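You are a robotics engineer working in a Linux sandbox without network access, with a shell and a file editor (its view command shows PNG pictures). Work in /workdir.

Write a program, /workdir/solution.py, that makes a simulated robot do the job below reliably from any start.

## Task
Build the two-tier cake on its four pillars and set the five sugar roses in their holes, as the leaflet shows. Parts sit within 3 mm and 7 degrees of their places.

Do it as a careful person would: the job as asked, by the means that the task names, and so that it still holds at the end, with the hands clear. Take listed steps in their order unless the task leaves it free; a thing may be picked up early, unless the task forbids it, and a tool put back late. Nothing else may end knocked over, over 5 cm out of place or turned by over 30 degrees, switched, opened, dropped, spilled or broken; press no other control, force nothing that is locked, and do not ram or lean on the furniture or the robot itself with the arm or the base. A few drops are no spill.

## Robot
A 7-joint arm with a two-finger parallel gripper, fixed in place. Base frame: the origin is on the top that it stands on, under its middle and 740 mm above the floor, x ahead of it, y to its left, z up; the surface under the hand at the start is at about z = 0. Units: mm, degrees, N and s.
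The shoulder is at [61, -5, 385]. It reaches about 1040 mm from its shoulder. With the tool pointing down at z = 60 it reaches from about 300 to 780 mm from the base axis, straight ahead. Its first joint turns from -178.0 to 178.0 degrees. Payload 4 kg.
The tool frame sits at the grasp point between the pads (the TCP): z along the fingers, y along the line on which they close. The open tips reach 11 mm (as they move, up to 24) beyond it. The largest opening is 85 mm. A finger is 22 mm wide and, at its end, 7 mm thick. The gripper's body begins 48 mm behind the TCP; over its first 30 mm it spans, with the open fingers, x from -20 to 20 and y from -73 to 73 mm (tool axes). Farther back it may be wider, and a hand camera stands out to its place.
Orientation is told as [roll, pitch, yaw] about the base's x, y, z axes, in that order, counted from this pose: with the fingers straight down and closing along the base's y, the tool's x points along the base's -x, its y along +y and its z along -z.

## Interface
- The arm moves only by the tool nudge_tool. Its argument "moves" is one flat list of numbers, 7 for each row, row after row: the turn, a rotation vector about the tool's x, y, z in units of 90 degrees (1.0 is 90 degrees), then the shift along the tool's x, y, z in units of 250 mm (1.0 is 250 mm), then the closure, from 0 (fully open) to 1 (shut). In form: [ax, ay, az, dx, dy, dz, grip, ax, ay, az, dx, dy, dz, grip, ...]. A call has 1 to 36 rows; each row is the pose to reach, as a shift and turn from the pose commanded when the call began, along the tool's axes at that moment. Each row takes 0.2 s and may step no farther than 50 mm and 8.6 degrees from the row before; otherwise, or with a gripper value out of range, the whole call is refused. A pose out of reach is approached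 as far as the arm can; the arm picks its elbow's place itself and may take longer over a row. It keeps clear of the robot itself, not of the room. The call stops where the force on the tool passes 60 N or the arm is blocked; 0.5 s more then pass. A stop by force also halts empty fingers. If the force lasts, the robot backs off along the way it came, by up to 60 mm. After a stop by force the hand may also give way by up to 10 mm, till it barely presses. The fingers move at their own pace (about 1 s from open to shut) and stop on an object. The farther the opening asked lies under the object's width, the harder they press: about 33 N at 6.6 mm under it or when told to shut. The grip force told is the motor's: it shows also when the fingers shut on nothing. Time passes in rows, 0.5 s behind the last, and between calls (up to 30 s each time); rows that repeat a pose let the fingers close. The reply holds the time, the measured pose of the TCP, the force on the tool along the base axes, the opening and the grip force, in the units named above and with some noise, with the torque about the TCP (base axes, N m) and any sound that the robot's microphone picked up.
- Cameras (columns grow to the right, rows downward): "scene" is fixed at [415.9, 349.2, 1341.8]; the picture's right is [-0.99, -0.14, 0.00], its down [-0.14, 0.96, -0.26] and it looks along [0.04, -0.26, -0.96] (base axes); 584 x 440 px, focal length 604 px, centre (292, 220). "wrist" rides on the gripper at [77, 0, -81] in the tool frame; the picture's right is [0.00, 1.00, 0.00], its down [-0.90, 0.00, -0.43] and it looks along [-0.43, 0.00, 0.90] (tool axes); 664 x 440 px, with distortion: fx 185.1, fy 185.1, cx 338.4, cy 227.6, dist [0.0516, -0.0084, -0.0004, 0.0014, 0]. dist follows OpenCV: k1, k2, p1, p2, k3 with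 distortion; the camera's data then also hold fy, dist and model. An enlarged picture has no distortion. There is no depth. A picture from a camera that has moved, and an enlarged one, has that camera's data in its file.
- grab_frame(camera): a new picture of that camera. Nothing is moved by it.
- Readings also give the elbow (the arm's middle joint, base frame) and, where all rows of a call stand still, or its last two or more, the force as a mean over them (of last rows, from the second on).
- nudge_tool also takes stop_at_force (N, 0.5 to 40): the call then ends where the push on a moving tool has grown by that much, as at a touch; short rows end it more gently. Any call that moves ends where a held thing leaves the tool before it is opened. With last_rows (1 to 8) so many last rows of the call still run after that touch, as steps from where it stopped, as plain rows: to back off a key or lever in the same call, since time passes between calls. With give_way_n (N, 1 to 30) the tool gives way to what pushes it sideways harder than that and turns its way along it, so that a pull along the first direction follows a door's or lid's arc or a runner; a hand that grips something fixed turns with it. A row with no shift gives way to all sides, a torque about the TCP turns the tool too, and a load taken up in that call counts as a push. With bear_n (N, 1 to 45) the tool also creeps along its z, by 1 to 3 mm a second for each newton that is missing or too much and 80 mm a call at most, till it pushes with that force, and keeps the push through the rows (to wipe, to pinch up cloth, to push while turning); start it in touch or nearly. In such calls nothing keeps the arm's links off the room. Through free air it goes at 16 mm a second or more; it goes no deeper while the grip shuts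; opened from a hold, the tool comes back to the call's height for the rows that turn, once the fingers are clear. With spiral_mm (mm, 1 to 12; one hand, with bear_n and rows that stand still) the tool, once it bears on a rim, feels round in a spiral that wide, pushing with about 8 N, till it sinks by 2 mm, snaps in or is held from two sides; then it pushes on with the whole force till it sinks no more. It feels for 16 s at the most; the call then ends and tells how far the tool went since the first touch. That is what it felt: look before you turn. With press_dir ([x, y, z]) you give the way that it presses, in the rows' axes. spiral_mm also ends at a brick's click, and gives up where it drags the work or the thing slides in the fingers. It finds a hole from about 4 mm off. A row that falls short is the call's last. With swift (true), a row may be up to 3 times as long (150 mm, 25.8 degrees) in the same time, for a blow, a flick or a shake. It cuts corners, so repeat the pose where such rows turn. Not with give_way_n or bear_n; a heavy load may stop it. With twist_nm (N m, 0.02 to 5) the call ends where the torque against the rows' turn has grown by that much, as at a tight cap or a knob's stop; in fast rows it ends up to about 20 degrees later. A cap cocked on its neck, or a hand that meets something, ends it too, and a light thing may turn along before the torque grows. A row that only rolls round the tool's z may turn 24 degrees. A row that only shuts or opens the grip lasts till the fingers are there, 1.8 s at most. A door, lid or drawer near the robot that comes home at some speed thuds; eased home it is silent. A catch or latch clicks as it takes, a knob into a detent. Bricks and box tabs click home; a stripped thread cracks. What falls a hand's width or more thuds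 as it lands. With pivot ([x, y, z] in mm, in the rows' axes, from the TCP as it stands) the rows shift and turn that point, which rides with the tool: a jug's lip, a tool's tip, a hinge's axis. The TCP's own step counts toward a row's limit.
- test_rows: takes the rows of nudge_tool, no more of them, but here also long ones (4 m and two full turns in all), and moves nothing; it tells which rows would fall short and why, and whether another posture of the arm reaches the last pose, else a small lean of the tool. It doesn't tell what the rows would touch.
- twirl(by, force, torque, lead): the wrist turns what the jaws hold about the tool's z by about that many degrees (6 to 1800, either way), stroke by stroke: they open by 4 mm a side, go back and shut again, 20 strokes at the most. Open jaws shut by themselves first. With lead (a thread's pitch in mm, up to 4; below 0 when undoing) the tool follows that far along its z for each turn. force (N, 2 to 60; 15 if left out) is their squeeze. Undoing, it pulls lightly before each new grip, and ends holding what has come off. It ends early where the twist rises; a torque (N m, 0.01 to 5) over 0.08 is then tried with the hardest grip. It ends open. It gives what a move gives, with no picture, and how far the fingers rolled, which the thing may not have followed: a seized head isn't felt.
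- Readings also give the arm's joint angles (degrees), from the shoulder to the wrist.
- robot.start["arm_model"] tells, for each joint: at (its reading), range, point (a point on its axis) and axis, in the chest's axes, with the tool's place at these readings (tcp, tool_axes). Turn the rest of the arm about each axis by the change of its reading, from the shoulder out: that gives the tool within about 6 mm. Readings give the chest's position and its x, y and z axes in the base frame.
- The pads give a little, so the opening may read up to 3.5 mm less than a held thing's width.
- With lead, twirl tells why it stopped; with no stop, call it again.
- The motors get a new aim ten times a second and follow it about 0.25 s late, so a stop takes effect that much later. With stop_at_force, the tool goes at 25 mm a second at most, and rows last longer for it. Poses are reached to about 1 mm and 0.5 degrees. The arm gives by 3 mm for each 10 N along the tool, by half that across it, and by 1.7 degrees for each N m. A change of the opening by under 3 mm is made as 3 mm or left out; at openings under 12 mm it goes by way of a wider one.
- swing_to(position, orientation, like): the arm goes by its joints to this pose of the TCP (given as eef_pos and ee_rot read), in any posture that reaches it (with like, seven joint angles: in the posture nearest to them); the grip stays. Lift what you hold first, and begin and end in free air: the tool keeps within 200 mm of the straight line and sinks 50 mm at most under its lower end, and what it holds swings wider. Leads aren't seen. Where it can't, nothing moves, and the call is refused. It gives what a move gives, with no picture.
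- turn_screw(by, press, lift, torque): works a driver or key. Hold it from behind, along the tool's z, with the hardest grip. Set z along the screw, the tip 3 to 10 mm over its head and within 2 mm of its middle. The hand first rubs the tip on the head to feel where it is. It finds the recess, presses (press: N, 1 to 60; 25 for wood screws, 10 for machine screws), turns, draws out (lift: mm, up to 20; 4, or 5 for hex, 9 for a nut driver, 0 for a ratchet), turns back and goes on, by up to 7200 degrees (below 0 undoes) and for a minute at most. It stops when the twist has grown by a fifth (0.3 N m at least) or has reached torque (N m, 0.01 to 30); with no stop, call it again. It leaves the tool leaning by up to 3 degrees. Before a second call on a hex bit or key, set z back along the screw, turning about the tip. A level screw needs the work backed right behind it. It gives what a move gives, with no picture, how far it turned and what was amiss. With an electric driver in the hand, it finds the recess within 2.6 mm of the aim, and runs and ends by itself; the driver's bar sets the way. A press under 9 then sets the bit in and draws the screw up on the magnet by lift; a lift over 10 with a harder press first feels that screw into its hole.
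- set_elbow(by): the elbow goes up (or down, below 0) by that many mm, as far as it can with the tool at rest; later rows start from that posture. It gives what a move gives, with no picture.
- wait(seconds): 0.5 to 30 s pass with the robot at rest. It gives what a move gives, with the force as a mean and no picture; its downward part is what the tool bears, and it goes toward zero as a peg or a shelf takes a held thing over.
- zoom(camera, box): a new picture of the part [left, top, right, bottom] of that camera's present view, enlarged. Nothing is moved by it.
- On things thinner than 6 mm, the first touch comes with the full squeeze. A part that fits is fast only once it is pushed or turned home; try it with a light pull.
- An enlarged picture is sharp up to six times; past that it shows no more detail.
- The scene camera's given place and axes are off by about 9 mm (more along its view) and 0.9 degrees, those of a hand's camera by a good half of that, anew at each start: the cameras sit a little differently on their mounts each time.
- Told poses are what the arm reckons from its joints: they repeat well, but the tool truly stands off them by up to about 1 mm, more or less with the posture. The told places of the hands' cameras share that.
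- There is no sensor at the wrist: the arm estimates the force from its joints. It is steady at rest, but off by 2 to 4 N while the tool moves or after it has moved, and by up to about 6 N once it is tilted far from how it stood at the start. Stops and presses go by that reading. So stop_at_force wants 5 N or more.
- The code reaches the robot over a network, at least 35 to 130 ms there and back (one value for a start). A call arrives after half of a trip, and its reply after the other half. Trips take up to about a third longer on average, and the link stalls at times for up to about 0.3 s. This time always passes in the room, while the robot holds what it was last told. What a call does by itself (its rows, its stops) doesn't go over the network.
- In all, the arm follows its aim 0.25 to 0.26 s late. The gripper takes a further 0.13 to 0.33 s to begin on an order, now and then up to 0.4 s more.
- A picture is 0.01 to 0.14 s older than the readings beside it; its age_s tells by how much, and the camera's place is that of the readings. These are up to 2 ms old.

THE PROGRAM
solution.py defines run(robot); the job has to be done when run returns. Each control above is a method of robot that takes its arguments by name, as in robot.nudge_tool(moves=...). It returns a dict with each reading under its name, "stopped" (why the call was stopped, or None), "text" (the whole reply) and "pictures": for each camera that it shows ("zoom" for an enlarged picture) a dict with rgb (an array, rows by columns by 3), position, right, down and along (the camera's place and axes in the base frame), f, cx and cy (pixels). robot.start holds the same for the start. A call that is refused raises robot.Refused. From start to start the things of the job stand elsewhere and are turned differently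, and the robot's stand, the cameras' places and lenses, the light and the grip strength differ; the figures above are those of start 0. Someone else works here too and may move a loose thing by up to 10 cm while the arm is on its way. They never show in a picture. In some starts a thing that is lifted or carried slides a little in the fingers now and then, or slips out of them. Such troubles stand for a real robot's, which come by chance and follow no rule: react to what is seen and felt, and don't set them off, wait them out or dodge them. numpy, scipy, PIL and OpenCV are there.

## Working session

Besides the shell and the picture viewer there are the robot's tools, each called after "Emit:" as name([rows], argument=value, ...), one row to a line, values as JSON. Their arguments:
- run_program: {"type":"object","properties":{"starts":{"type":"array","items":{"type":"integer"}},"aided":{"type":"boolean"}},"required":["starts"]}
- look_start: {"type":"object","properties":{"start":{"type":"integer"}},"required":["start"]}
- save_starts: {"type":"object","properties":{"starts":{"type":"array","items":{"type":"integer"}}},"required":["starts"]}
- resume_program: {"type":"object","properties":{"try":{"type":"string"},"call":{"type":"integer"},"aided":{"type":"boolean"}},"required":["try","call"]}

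Start 0 reads:
t: 0.0
eef_pos: [526.3, -133.5, 385.0]
ee_rot: [0.0, 0.0, 0.1]
contact_force: [0.0, 0.0, 0.0]
torque: [0.0, 0.0, 0.0]
width: 85.2
grasp_force: 0.0
joint angles: [8.4, 28.0, 40.1, 79.0, -17.9, 79.4, -148.3]
elbow: [260.2, 23.0, 754.1]
chest position: [0.0, -0.0, 384.7]
chest axes: [[1.0, 0.0004, 0.0], [-0.0004, 1.0, 0.0], [0.0, 0.0, 1.0]]
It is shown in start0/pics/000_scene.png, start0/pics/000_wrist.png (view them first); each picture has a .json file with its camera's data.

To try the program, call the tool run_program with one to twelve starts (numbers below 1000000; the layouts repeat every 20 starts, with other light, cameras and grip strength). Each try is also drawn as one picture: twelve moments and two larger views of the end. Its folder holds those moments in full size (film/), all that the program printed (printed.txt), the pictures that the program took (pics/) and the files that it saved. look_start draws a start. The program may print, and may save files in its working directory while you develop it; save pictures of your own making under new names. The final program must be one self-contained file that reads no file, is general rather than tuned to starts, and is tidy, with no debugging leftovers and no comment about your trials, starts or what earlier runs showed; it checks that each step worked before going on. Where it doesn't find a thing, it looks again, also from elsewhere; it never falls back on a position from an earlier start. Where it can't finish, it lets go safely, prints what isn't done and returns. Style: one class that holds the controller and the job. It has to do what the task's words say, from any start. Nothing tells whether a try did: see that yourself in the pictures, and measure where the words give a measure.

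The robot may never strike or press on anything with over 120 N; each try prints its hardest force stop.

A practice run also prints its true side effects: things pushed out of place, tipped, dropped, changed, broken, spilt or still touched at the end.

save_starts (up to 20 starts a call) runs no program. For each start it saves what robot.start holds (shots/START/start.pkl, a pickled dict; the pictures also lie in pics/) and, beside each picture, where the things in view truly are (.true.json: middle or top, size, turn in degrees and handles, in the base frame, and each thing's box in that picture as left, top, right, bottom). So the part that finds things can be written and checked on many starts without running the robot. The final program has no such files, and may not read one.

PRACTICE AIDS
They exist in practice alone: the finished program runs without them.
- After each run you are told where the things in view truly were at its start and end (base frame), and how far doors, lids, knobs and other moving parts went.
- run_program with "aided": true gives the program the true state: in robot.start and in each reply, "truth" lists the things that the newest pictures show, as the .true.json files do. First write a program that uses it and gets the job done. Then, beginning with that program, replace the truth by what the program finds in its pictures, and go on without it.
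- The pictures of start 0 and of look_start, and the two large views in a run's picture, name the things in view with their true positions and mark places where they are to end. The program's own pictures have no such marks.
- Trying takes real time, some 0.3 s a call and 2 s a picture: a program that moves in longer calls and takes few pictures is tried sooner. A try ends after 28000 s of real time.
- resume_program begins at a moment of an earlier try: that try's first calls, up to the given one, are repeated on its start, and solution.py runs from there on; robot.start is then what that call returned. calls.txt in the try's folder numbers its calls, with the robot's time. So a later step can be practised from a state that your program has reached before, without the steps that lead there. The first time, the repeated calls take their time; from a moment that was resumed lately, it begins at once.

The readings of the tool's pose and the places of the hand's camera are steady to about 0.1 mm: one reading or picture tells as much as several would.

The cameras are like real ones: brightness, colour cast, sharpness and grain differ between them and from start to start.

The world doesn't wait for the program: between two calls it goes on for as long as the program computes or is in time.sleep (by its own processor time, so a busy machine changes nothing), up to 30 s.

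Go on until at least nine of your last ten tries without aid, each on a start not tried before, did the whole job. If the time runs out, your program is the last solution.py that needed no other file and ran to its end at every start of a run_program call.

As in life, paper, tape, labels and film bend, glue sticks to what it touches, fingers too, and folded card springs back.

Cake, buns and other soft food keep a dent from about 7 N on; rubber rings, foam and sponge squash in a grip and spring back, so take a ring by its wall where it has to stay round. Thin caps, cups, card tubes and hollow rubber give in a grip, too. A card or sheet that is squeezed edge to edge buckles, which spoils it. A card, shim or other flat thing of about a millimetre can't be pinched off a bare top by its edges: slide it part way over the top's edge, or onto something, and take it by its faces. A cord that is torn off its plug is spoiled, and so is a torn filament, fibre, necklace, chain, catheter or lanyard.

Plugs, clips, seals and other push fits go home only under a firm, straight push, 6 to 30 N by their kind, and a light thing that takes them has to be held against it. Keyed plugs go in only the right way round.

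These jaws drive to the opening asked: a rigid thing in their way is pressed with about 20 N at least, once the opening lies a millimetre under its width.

```bash
cd /workdir; ls -laR . | head -50; cat start0/pics/*.json; nproc; free -g; python3 -c "import cv2, scipy, numpy; print(cv2.__version__, scipy.__version__, numpy.__version__)"
```

```text
.:
total 16
drwxr-xr-x  4 agent agent 4096 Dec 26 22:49 .
drwxr-xr-x 22 root  root  4096 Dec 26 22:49 ..
drwxr-xr-x  2 agent agent 4096 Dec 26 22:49 pics
drwxr-xr-x  3 agent agent 4096 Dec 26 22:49 start0

./pics:
total 8
drwxr-xr-x 2 agent agent 4096 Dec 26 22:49 .
drwxr-xr-x 4 agent agent 4096 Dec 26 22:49 ..

./start0:
total 12
drwxr-xr-x 3 agent agent 4096 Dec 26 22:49 .
drwxr-xr-x 4 agent agent 4096 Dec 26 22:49 ..
drwxr-xr-x 2 agent agent 4096 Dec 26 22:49 pics

./start0/pics:
total 808
drwxr-xr-x 2 agent agent   4096 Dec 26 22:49 .
drwxr-xr-x 3 agent agent   4096 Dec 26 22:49 ..
-rw-r--r-- 1 agent agent    196 Jan  1  1970 000_scene.json
-rw-r--r-- 1 agent agent 407173 Jan  1  1970 000_scene.png
-rw-r--r-- 1 agent agent    271 Jan  1  1970 000_wrist.json
-rw-r--r-- 1 agent agent 398218 Jan  1  1970 000_wrist.png
{"position": [415.9, 349.2, 1341.8], "right": [-0.9897, -0.1429, 0.0], "down": [-0.1379, 0.9551, -0.2622], "along": [0.0375, -0.2595, -0.965], "f": 604.4, "cx": 292.0, "cy": 220.0, "age_s": 0.071}{"position": [449.2, -132.9, 467.6], "right": [-0.0025, 1.0, 0.0003], "down": [0.9016, 0.0021, 0.4326], "along": [0.4326, 0.0014, -0.9016], "f": 185.1, "cx": 338.4, "cy": 227.6, "fy": 185.1, "dist": [0.0516, -0.0084, -0.0004, 0.0014, 0], "model": "radial", "age_s": 0.03}2
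               total        used        free      shared  buff/cache   available
Mem:               3           0           3           0           0           3
Swap:              0           0           0
4.12.0 1.16.1 2.3.5
```

View /workdir/start0/pics/000_scene.png

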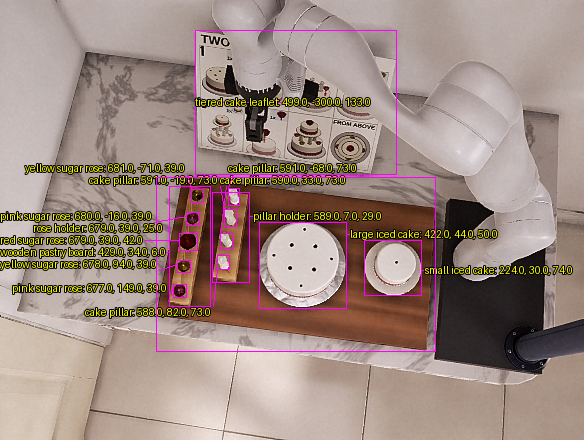

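View /workdir/start0/pics/000_wrist.png

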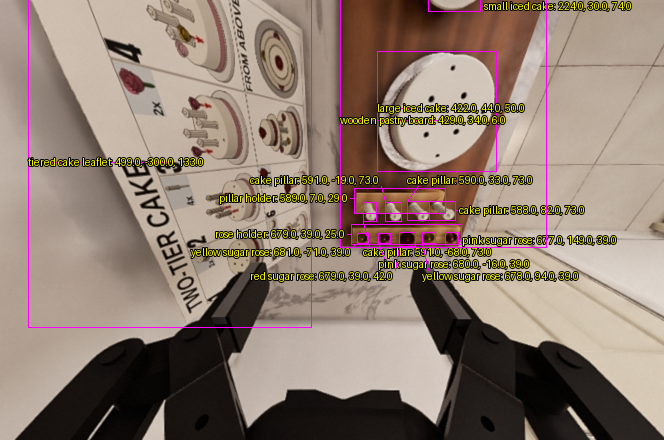

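Emit:
save_starts(starts=[0,1,2,3,4,5,6,7,8,9,10,11,12,13,14,15,16,17,18,19])

```text
shots/0: start.pkl, pics/000_scene.true.json, pics/000_wrist.true.json
shots/1: start.pkl, pics/000_scene.true.json, pics/000_wrist.true.json
shots/2: start.pkl, pics/000_scene.true.json, pics/000_wrist.true.json
shots/3: start.pkl, pics/000_scene.true.json, pics/000_wrist.true.json
shots/4: start.pkl, pics/000_scene.true.json, pics/000_wrist.true.json
shots/5: start.pkl, pics/000_scene.true.json, pics/000_wrist.true.json
shots/6: start.pkl, pics/000_scene.true.json, pics/000_wrist.true.json
shots/7: start.pkl, pics/000_scene.true.json, pics/000_wrist.true.json
shots/8: start.pkl, pics/000_scene.true.json, pics/000_wrist.true.json
shots/9: start.pkl, pics/000_scene.true.json, pics/000_wrist.true.json
shots/10: start.pkl, pics/000_scene.true.json, pics/000_wrist.true.json
shots/11: start.pkl, pics/000_scene.true.json, pics/000_wrist.true.json
shots/12: start.pkl, pics/000_scene.true.json, pics/000_wrist.true.json
shots/13: start.pkl, pics/000_scene.true.json, pics/000_wrist.true.json
shots/14: start.pkl, pics/000_scene.true.json, pics/000_wrist.true.json
shots/15: start.pkl, pics/000_scene.true.json, pics/000_wrist.true.json
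shots/16: start.pkl, pics/000_scene.true.json, pics/000_wrist.true.json
shots/17: start.pkl, pics/000_scene.true.json, pics/000_wrist.true.json
shots/18: start.pkl, pics/000_scene.true.json, pics/000_wrist.true.json
shots/19: start.pkl, pics/000_scene.true.json, pics/000_wrist.true.json
```

Emit:
look_start(start=1)

```text
t: 0.0
eef_pos: [534.1, -100.2, 385.2]
ee_rot: [0.0, 0.0, 0.1]
contact_force: [0.0, 0.0, 0.0]
torque: [0.0, 0.0, 0.0]
width: 85.1
grasp_force: 0.1
joint angles: [12.0, 27.8, 39.3, 79.1, -17.5, 79.2, -152.7]
elbow: [257.0, 35.1, 755.1]
chest position: [-0.0, -0.1, 384.9]
chest axes: [[1.0, 0.0004, 0.0], [-0.0004, 1.0, 0.0], [0.0, 0.0, 1.0]]
pictures: runs/002_start1/pics/000_scene.png, runs/002_start1/pics/000_wrist.png
```

```bash
cd /workdir; ls shots/0/pics; cat shots/0/pics/000_scene.true.json; echo; python3 -c "
import pickle
d=pickle.load(open('shots/0/start.pkl','rb'))
for k,v in d.items():
    if k=='pictures':
        for c,p in v.items(): print(c,{a:(b if a!='rgb' else b.shape) for a,b in p.items()})
    else: print(k,v)
"
```

```text
000_scene.json
000_scene.png
000_scene.true.json
000_wrist.json
000_wrist.png
000_wrist.true.json
{"time_s": 0.0, "things": [{"name": "large iced cake", "centre": [422.0, 44.0, 50.0], "size": [196.0, 196.0, 75.0], "yaw": 95.0, "tilt": 0, "foot_top_z": [12.0, 87.0], "box": [259, 222, 346, 308]}, {"name": "cake pillar", "centre": [588.0, 82.0, 73.0], "size": [20.0, 20.0, 110.0], "yaw": -179.0, "tilt": 0, "foot_top_z": [18.0, 128.0], "box": [217, 255, 229, 269]}, {"name": "cake pillar", "centre": [590.0, 33.0, 73.0], "size": [20.0, 20.0, 110.0], "yaw": -179.0, "tilt": 2, "foot_top_z": [18.0, 128.0], "box": [220, 233, 232, 248]}, {"name": "cake pillar", "centre": [591.0, -19.0, 73.0], "size": [20.0, 20.0, 110.0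], "yaw": -179.0, "tilt": 2, "foot_top_z": [18.0, 128.0], "box": [224, 209, 236, 226]}, {"name": "cake pillar", "centre": [591.0, -68.0, 73.0], "size": [20.0, 20.0, 110.0], "yaw": -179.0, "tilt": 0, "foot_top_z": [18.0, 128.0], "box": [228, 188, 239, 205]}, {"name": "pink sugar rose", "centre": [677.0, 149.0, 39.0], "size": [27.0, 27.0, 38.0], "yaw": -179.0, "tilt": 0, "foot_top_z": [20.0, 58.0], "box": [173, 284, 186, 297]}, {"name": "pink sugar rose", "centre": [680.0, -16.0, 39.0], "size": [27.0, 27.0, 38.0], "yaw": -179.0, "tilt": 0, "foot_top_z": [20.0, 58.0], "box": [186, 212, 199, 225]}, {"name": "yellow sugar rose", "centre": [678.0, 94.0, 39.0], "size": [27.0, 27.0, 38.0], "yaw": -179.0, "tilt": 0, "foot_top_z": [20.0, 58.0], "box": [177, 260, 190, 272]}, {"name": "yellow sugar rose", "centre": [681.0, -71.0, 39.0], "size": [27.0, 27.0, 38.0], "yaw": -179.0, "tilt": 0, "foot_top_z": [20.0, 58.0], "box": [191, 189, 203, 202]}, {"name": "small iced cake", "centre": [224.0, 30.0, 74.0], "size": [124.0, 124.0, 60.0], "yaw": -179.0, "tilt": 0, "foot_top_z": [44.0, 104.0], "box": [364, 240, 421, 295]}, {"name": "red sugar rose", "centre": [679.0, 39.0, 42.0], "size": [36.0, 36.0, 45.0], "yaw": -179.0, "tilt": 0, "foot_top_z": [20.0, 65.0], "box": [179, 233, 197, 250]}, {"name": "tiered cake leaflet", "centre": [499.0, -300.0, 133.0], "size": [420.0, 193.0, 265.0], "yaw": 179.0, "tilt": 0, "foot_top_z": [0.0, 265.0], "box": [195, 30, 396, 174]}, {"name": "pillar holder", "centre": [589.0, 7.0, 29.0], "size": [50.0, 200.0, 34.0], "yaw": -179.0, "tilt": 0, "foot_top_z": [12.0, 46.0], "box": [212, 192, 249, 282]}, {"name": "wooden pastry board", "centre": [429.0, 34.0, 6.0], "size": [600.0, 330.0, 12.0], "yaw": -179.0, "tilt": 0, "foot_top_z": [0.0, 12.0], "box": [156, 177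, 435, 351]}, {"name": "rose holder", "centre": [679.0, 39.0, 25.0], "size": [45.0, 270.0, 26.0], "yaw": -179.0, "tilt": 0, "foot_top_z": [12.0, 38.0], "box": [169, 186, 210, 306]}]}
stopped None
text t: 0.0
eef_pos: [526.3, -133.5, 385.0]
ee_rot: [0.0, 0.0, 0.1]
contact_force: [0.0, 0.0, 0.0]
torque: [0.0, 0.0, 0.0]
width: 85.2
grasp_force: 0.0
joint angles: [8.4, 28.0, 40.1, 79.0, -17.9, 79.4, -148.3]
elbow: [260.2, 23.0, 754.1]
chest position: [0.0, -0.0, 384.7]
chest axes: [[1.0, 0.0004, 0.0], [-0.0004, 1.0, 0.0], [0.0, 0.0, 1.0]]
t 0.0
eef_pos [526.3, -133.5, 385.0]
ee_rot [0.0, 0.0, 0.1]
contact_force [0.0, 0.0, 0.0]
torque [0.0, 0.0, 0.0]
width 85.2
grasp_force 0.0
joint angles [8.4, 28.0, 40.1, 79.0, -17.9, 79.4, -148.3]
elbow [260.2, 23.0, 754.1]
chest position [0.0, -0.0, 384.7]
chest axes [[1.0, 0.0004, 0.0], [-0.0004, 1.0, 0.0], [0.0, 0.0, 1.0]]
scene {'position': array([ 415.9,  349.2, 1341.8]), 'right': array([-0.9897, -0.1429,  0.    ]), 'down': array([-0.1379,  0.9551, -0.2622]), 'along': array([ 0.0375, -0.2595, -0.965 ]), 'f': 604.4, 'cx': 292.0, 'cy': 220.0, 'age_s': 0.071, 'rgb': (440, 584, 3)}
wrist {'position': array([ 449.2, -132.9,  467.6]), 'right': array([-2.5e-03,  1.0e+00,  3.0e-04]), 'down': array([0.9016, 0.0021, 0.4326]), 'along': array([ 0.4326,  0.0014, -0.9016]), 'f': 185.1, 'cx': 338.4, 'cy': 227.6, 'fy': 185.1, 'dist': array([ 0.0516, -0.0084, -0.0004,  0.0014,  0.    ]), 'model': 'radial', 'age_s': 0.03, 'rgb': (440, 664, 3)}
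arm_model {'at': [8.4, 27.99, 40.07, 79.03, -17.94, 79.36, -148.25], 'range': [[-175.0, 175.0], [-126.0, 126.0], [-175.0, 175.0], [2.0, 145.0], [-175.0, 175.0], [-117.0, 117.0], [-175.0, 175.0]], 'point': [[60.0, 0.0, -128.3], [60.8, -5.3, 0.0], [159.4, 2.8, 185.8], [259.9, 22.6, 369.7], [437.3, -79.5, 329.3], [526.0, -133.9, 309.7], [526.2, -133.6, 142.3]], 'axis': [[0.0, 0.0, 1.0], [-0.1461, 0.9893, 0.0], [-0.4643, -0.0685, -0.883], [0.4505, 0.8401, -0.3021], [-0.837, 0.5152, 0.1845], [0.5243, 0.8515, 0.0007], [-0.0005, -0.0005, 1.0]], 'slides': [False, False, False, False, False, False, False], 'tcp': [526.3, -133.6, 0.2], 'tool_axes': [[-1.0, -0.0022, -0.0005], [-0.0022, 1.0, 0.0005], [0.0005, 0.0005, -1.0]]}
```

```bash
cd /workdir; mkdir -p tmp; python3 -c "
import cv2,numpy as np
for g in range(0,20,6):
    ims=[cv2.imread(f'shots/{i}/pics/000_scene.png') for i in range(g,min(g+6,20))]
    print([i.shape for i in ims])
    while len(ims)<6: ims.append(ims[0]*0)
    cv2.imwrite(f'tmp/m{g}.png',np.vstack([np.hstack(ims[:3]),np.hstack(ims[3:])]))
"
```

```text
[(440, 584, 3), (440, 584, 3), (440, 584, 3), (440, 584, 3), (440, 584, 3), (440, 584, 3)]
[(440, 584, 3), (440, 584, 3), (440, 584, 3), (440, 584, 3), (440, 584, 3), (440, 584, 3)]
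[(440, 584, 3), (440, 584, 3), (440, 584, 3), (440, 584, 3), (440, 584, 3), (440, 584, 3)]
[(440, 584, 3), (440, 584, 3)]
```

View /workdir/tmp/m0.png

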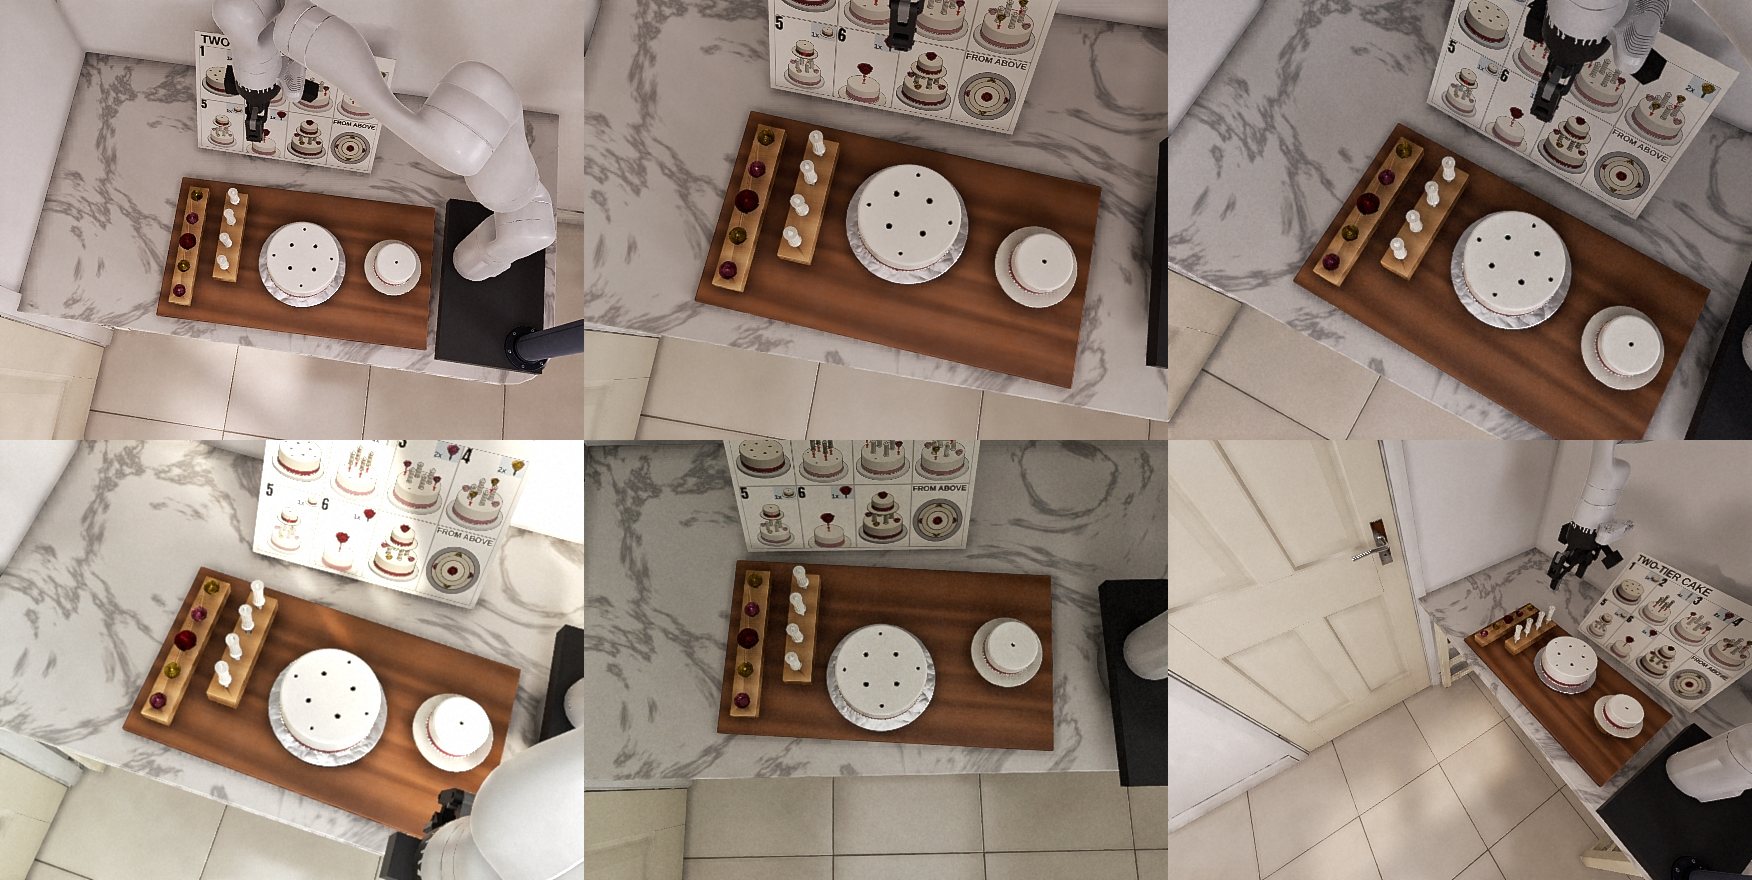

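View /workdir/tmp/m6.png

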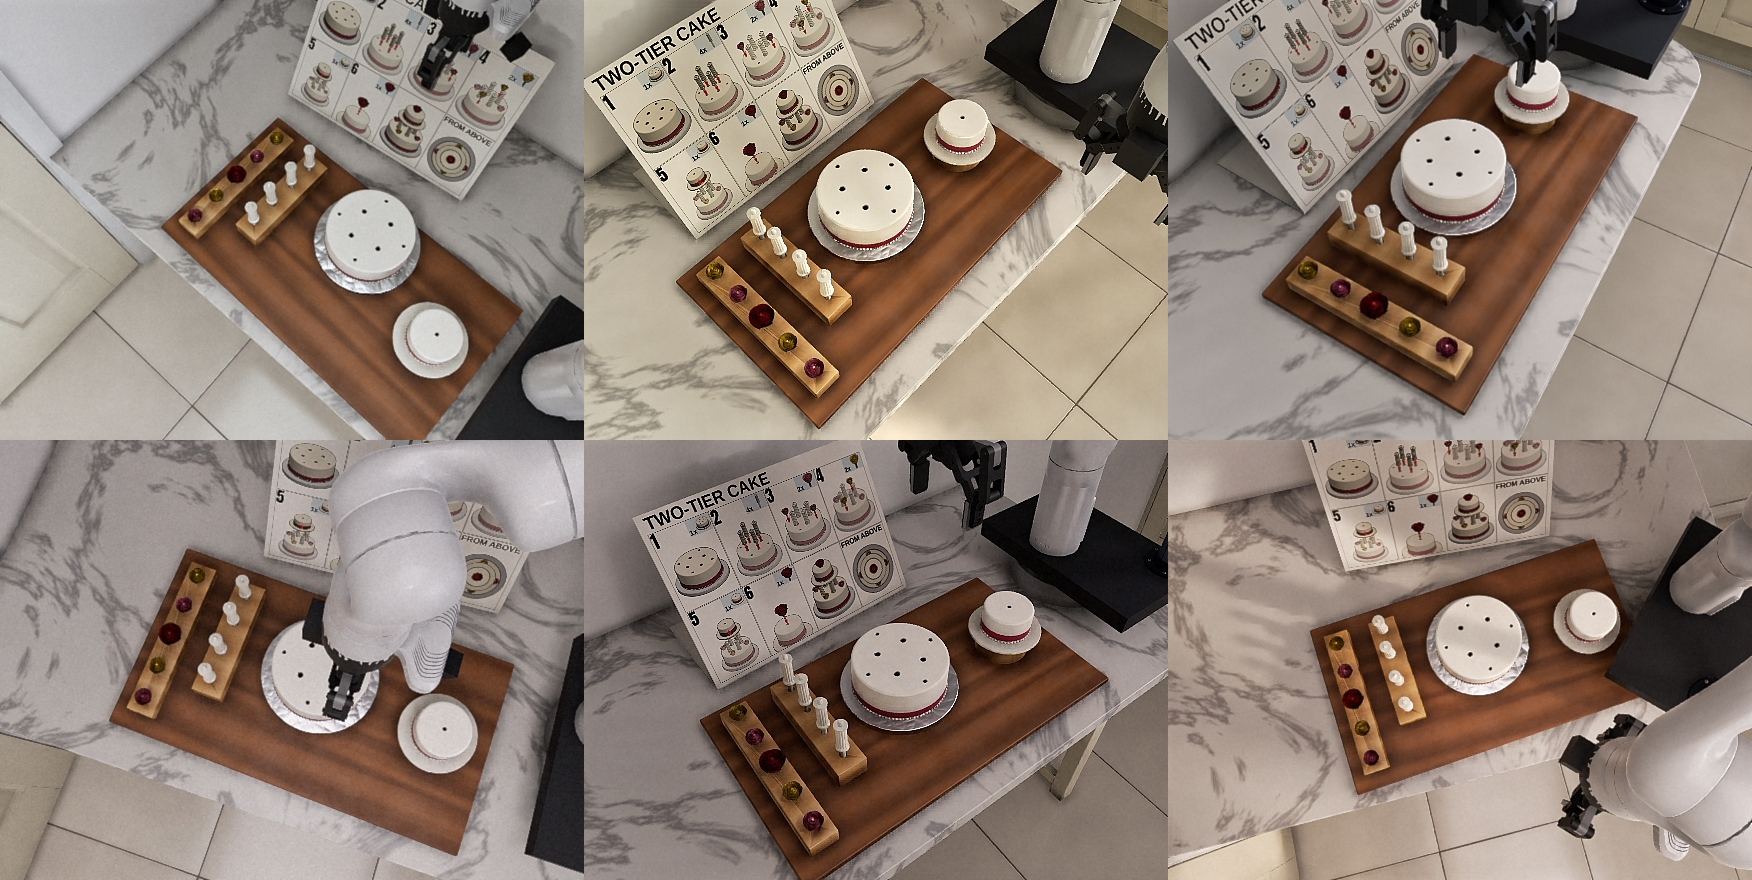

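View /workdir/tmp/m12.png

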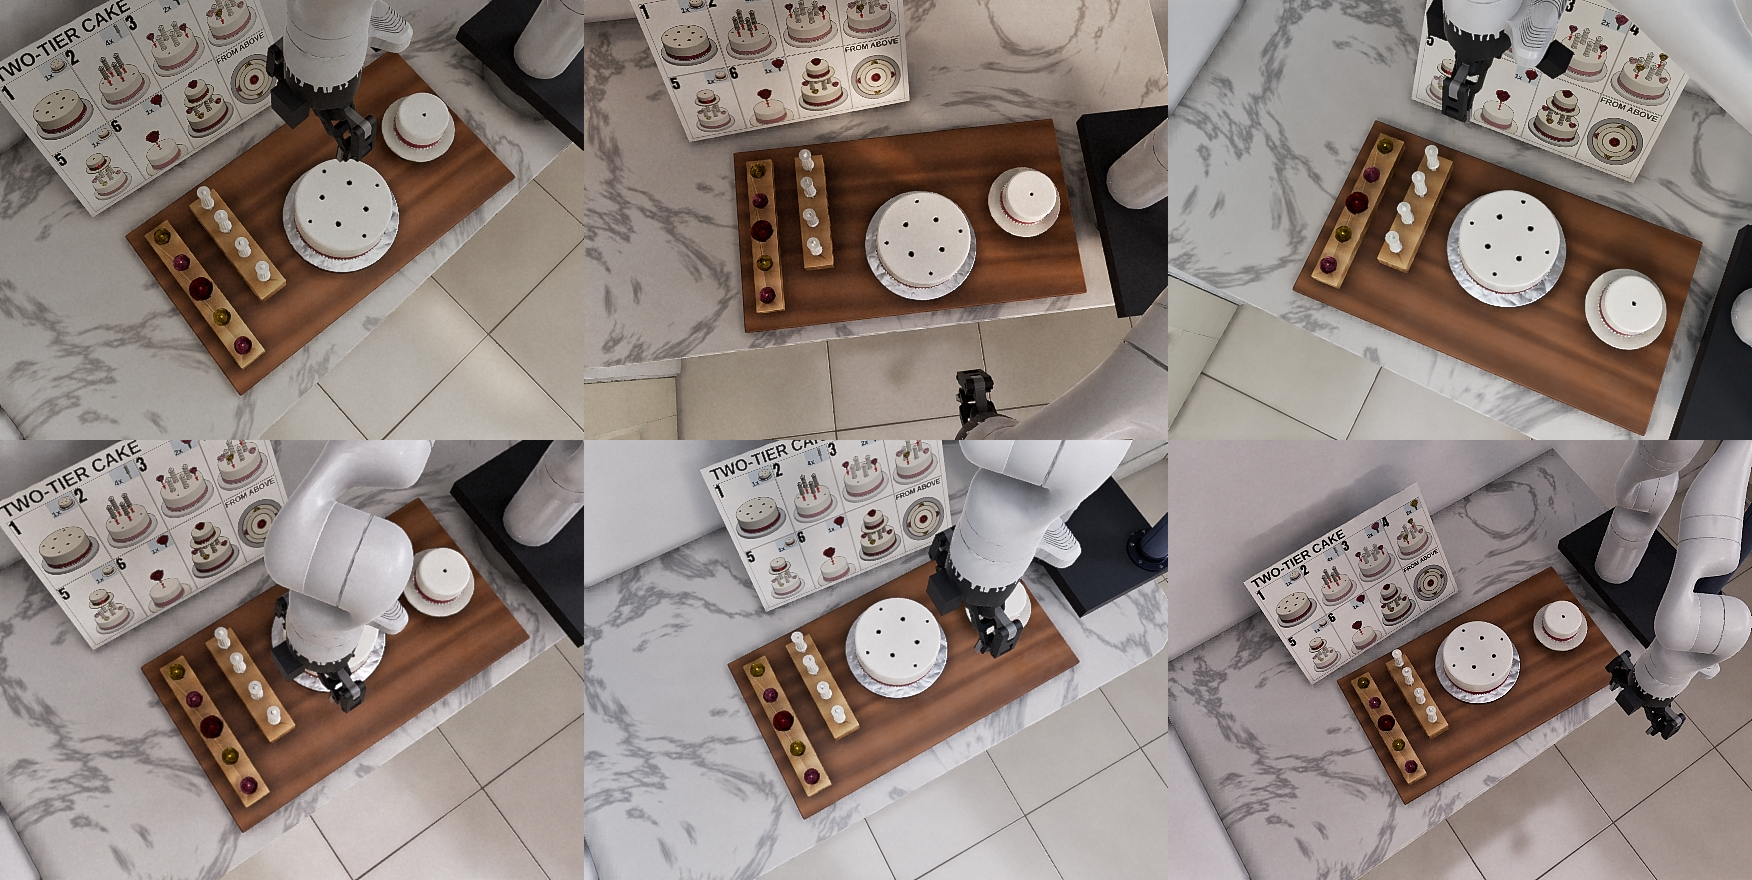

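```bash
cd /workdir; python3 -c "
import json,pickle
for i in range(20):
    t=json.load(open(f'shots/{i}/pics/000_scene.true.json'))['things']
    d=pickle.load(open(f'shots/{i}/start.pkl','rb'))
    print(i,d['eef_pos'],d['pictures']['scene']['position'])
    print('   ',' | '.join(f\"{x['name'].replace(' iced cake','').replace('tiered cake ','').replace('wooden pastry ','')} {[int(v) for v in x['centre']]} {int(x['yaw'])}\" for x in t if 'sugar' not in x['name'] and x['name']!='cake pillar'))
s=set()
for i in range(20):
    for x in json.load(open(f'shots/{i}/pics/000_scene.true.json'))['things']: s.add((x['name'],tuple(x['size']),tuple(x['foot_top_z'])))
for x in sorted(s): print(x)
"
```

```text
0 [526.3, -133.5, 385.0] [ 415.9  349.2 1341.8]
    large [422, 44, 50] 95 | small [224, 30, 74] -179 | leaflet [499, -300, 133] 179 | pillar holder [589, 7, 29] -179 | board [429, 34, 6] -179 | rose holder [679, 39, 25] -179
1 [534.1, -100.2, 385.2] [501.8 280.9 987.3]
    large [492, 54, 50] 177 | small [290, 96, 74] 177 | leaflet [546, -236, 133] 178 | pillar holder [652, 44, 29] 177 | board [494, 83, 6] 177 | rose holder [744, 69, 25] 177
2 [490.0, -117.0, 331.6] [428.2 279.4 987.6]
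    large [450, 46, 50] 177 | small [247, 86, 74] 177 | leaflet [501, -243, 133] 175 | pillar holder [610, 38, 29] 177 | board [451, 76, 6] 177 | rose holder [701, 63, 25] 177 | beech riser [247, 86, 28] 177
3 [308.4, 341.1, 371.5] [415.3 395.3 936. ]
    large [447, 97, 50] -11 | small [248, 85, 74] 178 | beech riser [248, 85, 28] 178
4 [460.9, -288.4, 383.3] [521.8 199.4 976.9]
    large [510, 16, 50] 180 | small [289, -17, 74] 176 | leaflet [550, -332, 133] 180
5 [542.5, -33.1, 309.4] [226.2 495.9 731.9]
    large [444, -46, 50] -178 | small [238, -23, 74] -178 | pillar holder [604, -40, 29] -178 | board [443, -16, 6] -178 | rose holder [693, -7, 25] -178 | beech riser [238, -23, 28] -178 | leaflet [341, -330, 133] -177
6 [477.0, -243.9, 282.9] [301.4 299.2 969. ]
    large [426, -27, 50] 101 | small [237, 53, 74] 178 | leaflet [556, -299, 133] -176 | pillar holder [600, 10, 29] 178 | board [441, 46, 6] 178 | rose holder [691, 37, 25] 178
7 [399.3, 253.0, 336.5] [827.6 321.3 858.9]
    large [488, -69, 50] -178 | small [282, -47, 74] -178 | beech riser [282, -47, 28] -178 | board [487, -39, 6] -178
8 [488.1, 94.0, 321.7] [956.7 333.3 749.8]
    large [446, 27, 50] 180 | small [241, 59, 74] 180 | board [446, 57, 6] 180 | pillar holder [606, 26, 29] 180 | rose holder [696, 56, 25] 180 | beech riser [241, 59, 28] 180 | leaflet [387, -235, 133] 177
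9 [451.0, 90.1, 349.9] [461.7 259.4 986.8]
    large [489, 42, 50] 178 | small [285, 81, 74] 178 | board [490, 72, 6] 178 | pillar holder [649, 36, 29] 178 | leaflet [446, -243, 133] -177 | rose holder [740, 62, 25] 178
10 [447.9, 103.9, 387.7] [834.8 517.  752.4]
    large [464, 53, 50] -180 | small [258, 83, 74] -180 | board [463, 83, 6] -180 | pillar holder [624, 54, 29] -180 | beech riser [258, 83, 28] -180 | rose holder [713, 84, 25] -180
11 [123.7, 409.2, 330.5] [266.7 482.2 975.9]
    large [350, 273, 50] -130 | small [195, 136, 74] -130 | board [327, 292, 6] -130 | beech riser [195, 136, 28] -130 | pillar holder [453, 395, 29] -130
12 [528.5, -67.9, 366.3] [757.7 152.7 988.1]
    large [487, -33, 50] 167 | small [289, -54, 74] 176 | pillar holder [651, -109, 29] 176 | board [494, -68, 6] 176 | rose holder [743, -86, 25] 176 | beech riser [289, -54, 28] 176 | leaflet [582, -391, 133] 173
13 [430.9, 331.1, 388.5] [ 516.5  240.9 1059.9]
    large [420, 47, 50] -87 | small [234, 0, 74] 180
14 [541.0, -50.9, 352.6] [411.1 289.1 982.5]
    large [444, 35, 50] -178 | small [238, 57, 74] -178 | leaflet [503, -256, 133] -178 | pillar holder [604, 42, 29] -178 | board [443, 65, 6] -178 | rose holder [693, 75, 25] -178
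15 [541.8, 43.0, 308.9] [ 681.   168.4 1012.6]
    large [441, -40, 50] 180 | small [237, -8, 74] 180 | pillar holder [601, -41, 29] 180 | board [442, -10, 6] 180 | rose holder [692, -11, 25] 180 | leaflet [578, -337, 133] 177
16 [417.9, 192.1, 380.6] [619.7 346.1 943.9]
    large [442, 93, 50] -179 | small [237, 119, 74] -179 | board [442, 123, 6] -179 | pillar holder [602, 96, 29] -179
17 [357.2, 316.9, 359.7] [ 774.1  420.1 1311.5]
    large [442, -5, 50] 177 | small [239, 37, 74] 177 | beech riser [239, 37, 28] 177
18 [413.6, 176.6, 368.6] [623.3 255.6 964.9]
    large [440, -16, 50] -178 | small [234, 7, 74] -178 | board [439, 14, 6] -178 | pillar holder [600, -10, 29] -178
19 [211.2, 366.1, 371.3] [265.3 530.1 972.3]
    large [368, 303, 50] -130 | small [212, 166, 74] -130 | board [345, 322, 6] -130 | pillar holder [471, 425, 29] -130
('beech riser', (92.0, 92.0, 32.0), (12.0, 44.0))
('cake pillar', (20.0, 20.0, 110.0), (18.0, 128.0))
('large iced cake', (196.0, 196.0, 75.0), (12.0, 87.0))
('pillar holder', (50.0, 200.0, 34.0), (12.0, 46.0))
('pink sugar rose', (27.0, 27.0, 38.0), (20.0, 58.0))
('red sugar rose', (36.0, 36.0, 45.0), (20.0, 65.0))
('rose holder', (45.0, 270.0, 26.0), (12.0, 38.0))
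('small iced cake', (124.0, 124.0, 60.0), (44.0, 104.0))
('tiered cake leaflet', (420.0, 193.0, 265.0), (0.0, 265.0))
('wooden pastry board', (600.0, 330.0, 12.0), (0.0, 12.0))
('yellow sugar rose', (27.0, 27.0, 38.0), (20.0, 58.0))
```

```bash
cd /workdir; cat > solution.py <<'E'
import numpy as np, cv2
def run(robot):
    def z(name, box, cam='scene'):
        r = robot.zoom(camera=cam, box=box)
        p = r['pictures']['zoom']
        print(name, {k:(v if k!='rgb' else v.shape) for k,v in p.items()})
        print(r['text'])
    z('leaf',[0,0,300,240])
    z('l1',[20,60,140,180])
    z('l2',[100,10,220,130])
    z('l3',[170,0,290,100])
    z('l4',[70,130,200,240])
    z('l5',[170,50,300,170])
    z('small',[320,85,430,180])
    z('large',[210,135,350,270])
    z('pil',[150,195,280,330])
    z('ros',[110,250,260,400])
E
```

```text
(no output)
```

Emit:
run_program(starts=[7], aided=true)

```text
start 7: the program ran to its end; ended at 1 s after 10 calls; force stops 0; side effects: none; picture: runs/003_start7/film.png
truly, at the start (base frame, mm): large iced cake middle [488.0, -69.0, 50.0], turned -178.0 degrees; cake pillar middle [645.0, 12.0, 73.0], turned -178.0 degrees; cake pillar middle [648.0, -37.0, 73.0], turned -178.0 degrees; cake pillar middle [650.0, -89.0, 73.0], turned -178.0 degrees; cake pillar middle [651.0, -138.0, 73.0], turned -178.0 degrees; pink sugar rose middle [732.0, 81.0, 39.0], turned -178.0 degrees; pink sugar rose middle [739.0, -84.0, 39.0], turned -178.0 degrees; yellow sugar rose middle [735.0, 26.0, 39.0], turned -178.0 degrees; yellow sugar rose middle [741.0, -139.0, 39.0], turned -178.0 degrees; small iced cake middle [282.0, -47.0, 74.0], turned -178.0 degrees; red sugar rose middle [737.0, -29.0, 42.0],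 turned -178.0 degrees; beech riser middle [282.0, -47.0, 28.0], turned -178.0 degrees; wooden pastry board middle [487.0, -39.0, 6.0], turned -178.0 degrees
truly, at the end (base frame, mm): large iced cake middle [488.0, -69.0, 50.0], turned -178.0 degrees; cake pillar middle [645.0, 12.0, 73.0], turned -178.0 degrees; cake pillar middle [648.0, -37.0, 73.0], turned -178.0 degrees; cake pillar middle [650.0, -89.0, 73.0], turned -178.0 degrees; cake pillar middle [651.0, -138.0, 73.0], turned -178.0 degrees; pink sugar rose middle [732.0, 81.0, 39.0], turned -178.0 degrees; pink sugar rose middle [739.0, -84.0, 39.0], turned -178.0 degrees; yellow sugar rose middle [735.0, 26.0, 39.0], turned -178.0 degrees; yellow sugar rose middle [741.0, -139.0, 39.0], turned -178.0 degrees; small iced cake middle [282.0, -47.0, 74.0], turned -178.0 degrees; red sugar rose middle [737.0, -29.0, 42.0], turned -178.0 degrees; beech riser middle [282.0, -47.0, 28.0], turned -178.0 degrees; wooden pastry board middle [487.0, -39.0, 6.0], turned -178.0 degrees
4, 'rgb': (440, 584, 3)}
3.67 times; it has an f, cx and cy of its own
l2 {'position': array([827.6, 321.3, 858.9]), 'right': array([-0.7072,  0.707 ,  0.    ]), 'down': array([ 0.5999,  0.6002, -0.529 ]), 'along': array([-0.374 , -0.3742, -0.8486]), 'f': 2159.2, 'cx': 776.0, 'cy': 770.0, 'age_s': 0.127, 'rgb': (440, 584, 3)}
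3.67 times; it has an f, cx and cy of its own
l3 {'position': array([827.6, 321.3, 858.9]), 'right': array([-0.7072,  0.707 ,  0.    ]), 'down': array([ 0.5999,  0.6002, -0.529 ]), 'along': array([-0.374 , -0.3742, -0.8486]), 'f': 2591.1, 'cx': 564.8, 'cy': 968.0, 'age_s': 0.12, 'rgb': (440, 584, 3)}
4.40 times; it has an f, cx and cy of its own
l4 {'position': array([827.6, 321.3, 858.9]), 'right': array([-0.7072,  0.707 ,  0.    ]), 'down': array([ 0.5999,  0.6002, -0.529 ]), 'along': array([-0.374 , -0.3742, -0.8486]), 'f': 2355.5, 'cx': 920.0, 'cy': 360.0, 'age_s': 0.124, 'rgb': (440, 584, 3)}
4.00 times; it has an f, cx and cy of its own
l5 {'position': array([827.6, 321.3, 858.9]), 'right': array([-0.7072,  0.707 ,  0.    ]), 'down': array([ 0.5999,  0.6002, -0.529 ]), 'along': array([-0.374 , -0.3742, -0.8486]), 'f': 2159.2, 'cx': 501.0, 'cy': 623.3, 'age_s': 0.117, 'rgb': (440, 584, 3)}
3.67 times; it has an f, cx and cy of its own
small {'position': array([827.6, 321.3, 858.9]), 'right': array([-0.7072,  0.707 ,  0.    ]), 'down': array([ 0.5999,  0.6002, -0.529 ]), 'along': array([-0.374 , -0.3742, -0.8486]), 'f': 2727.4, 'cx': -92.4, 'cy': 625.3, 'age_s': 0.11, 'rgb': (440, 584, 3)}
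4.63 times; it has an f, cx and cy of its own
large {'position': array([827.6, 321.3, 858.9]), 'right': array([-0.7072,  0.707 ,  0.    ]), 'down': array([ 0.5999,  0.6002, -0.529 ]), 'along': array([-0.374 , -0.3742, -0.8486]), 'f': 1919.3, 'cx': 331.1, 'cy': 277.0, 'age_s': 0.113, 'rgb': (440, 584, 3)}
3.26 times; it has an f, cx and cy of its own
pil {'position': array([827.6, 321.3, 858.9]), 'right': array([-0.7072,  0.707 ,  0.    ]), 'down': array([ 0.5999,  0.6002, -0.529 ]), 'along': array([-0.374 , -0.3742, -0.8486]), 'f': 1919.3, 'cx': 543.0, 'cy': 81.5, 'age_s': 0.116, 'rgb': (440, 584, 3)}
3.26 times; it has an f, cx and cy of its own
ros {'position': array([827.6, 321.3, 858.9]), 'right': array([-0.7072,  0.707 ,  0.    ]), 'down': array([ 0.5999,  0.6002, -0.529 ]), 'along': array([-0.374 , -0.3742, -0.8486]), 'f': 1727.4, 'cx': 605.9, 'cy': -88.0, 'age_s': 0.126, 'rgb': (440, 584, 3)}
2.93 times; it has an f, cx and cy of its own
```

```bash
cd /workdir; ls runs/003_start7 runs/003_start7/pics; cat runs/003_start7/calls.txt; cat > mont.py <<'E'
import sys,cv2,numpy as np
out,nc=sys.argv[1],int(sys.argv[2]); fs=sys.argv[3:]
ims=[cv2.imread(f) for f in fs]
h=max(i.shape[0] for i in ims); w=max(i.shape[1] for i in ims)
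ims=[cv2.copyMakeBorder(i,0,h-i.shape[0],0,w-i.shape[1],0) for i in ims]
for i,f in zip(ims,fs): cv2.putText(i,f.split('/')[-1][:-4],(4,14),0,0.5,(0,255,0),1)
while len(ims)%nc: ims.append(ims[0]*0)
cv2.imwrite(out,np.vstack([np.hstack(ims[k:k+nc]) for k in range(0,len(ims),nc)]))
E
python3 mont.py tmp/a.png 3 $(ls runs/003_start7/pics/*zoom*.png | head -6); python3 mont.py tmp/b.png 2 $(ls runs/003_start7/pics/*zoom*.png | tail -4)
```

```text
runs/003_start7:
calls.txt
film
film.png
pics
printed.txt
solution.py

runs/003_start7/pics:
000_scene.json
000_scene.png
000_wrist.json
000_wrist.png
001_zoom.json
001_zoom.png
002_zoom.json
002_zoom.png
003_zoom.json
003_zoom.png
004_zoom.json
004_zoom.png
005_zoom.json
005_zoom.png
006_zoom.json
006_zoom.png
007_zoom.json
007_zoom.png
008_zoom.json
008_zoom.png
009_zoom.json
009_zoom.png
010_zoom.json
010_zoom.png
1 0.1 s zoom
2 0.1 s zoom
3 0.2 s zoom
4 0.2 s zoom
5 0.3 s zoom
6 0.4 s zoom
7 0.4 s zoom
8 0.5 s zoom
9 0.6 s zoom
10 0.8 s zoom
```

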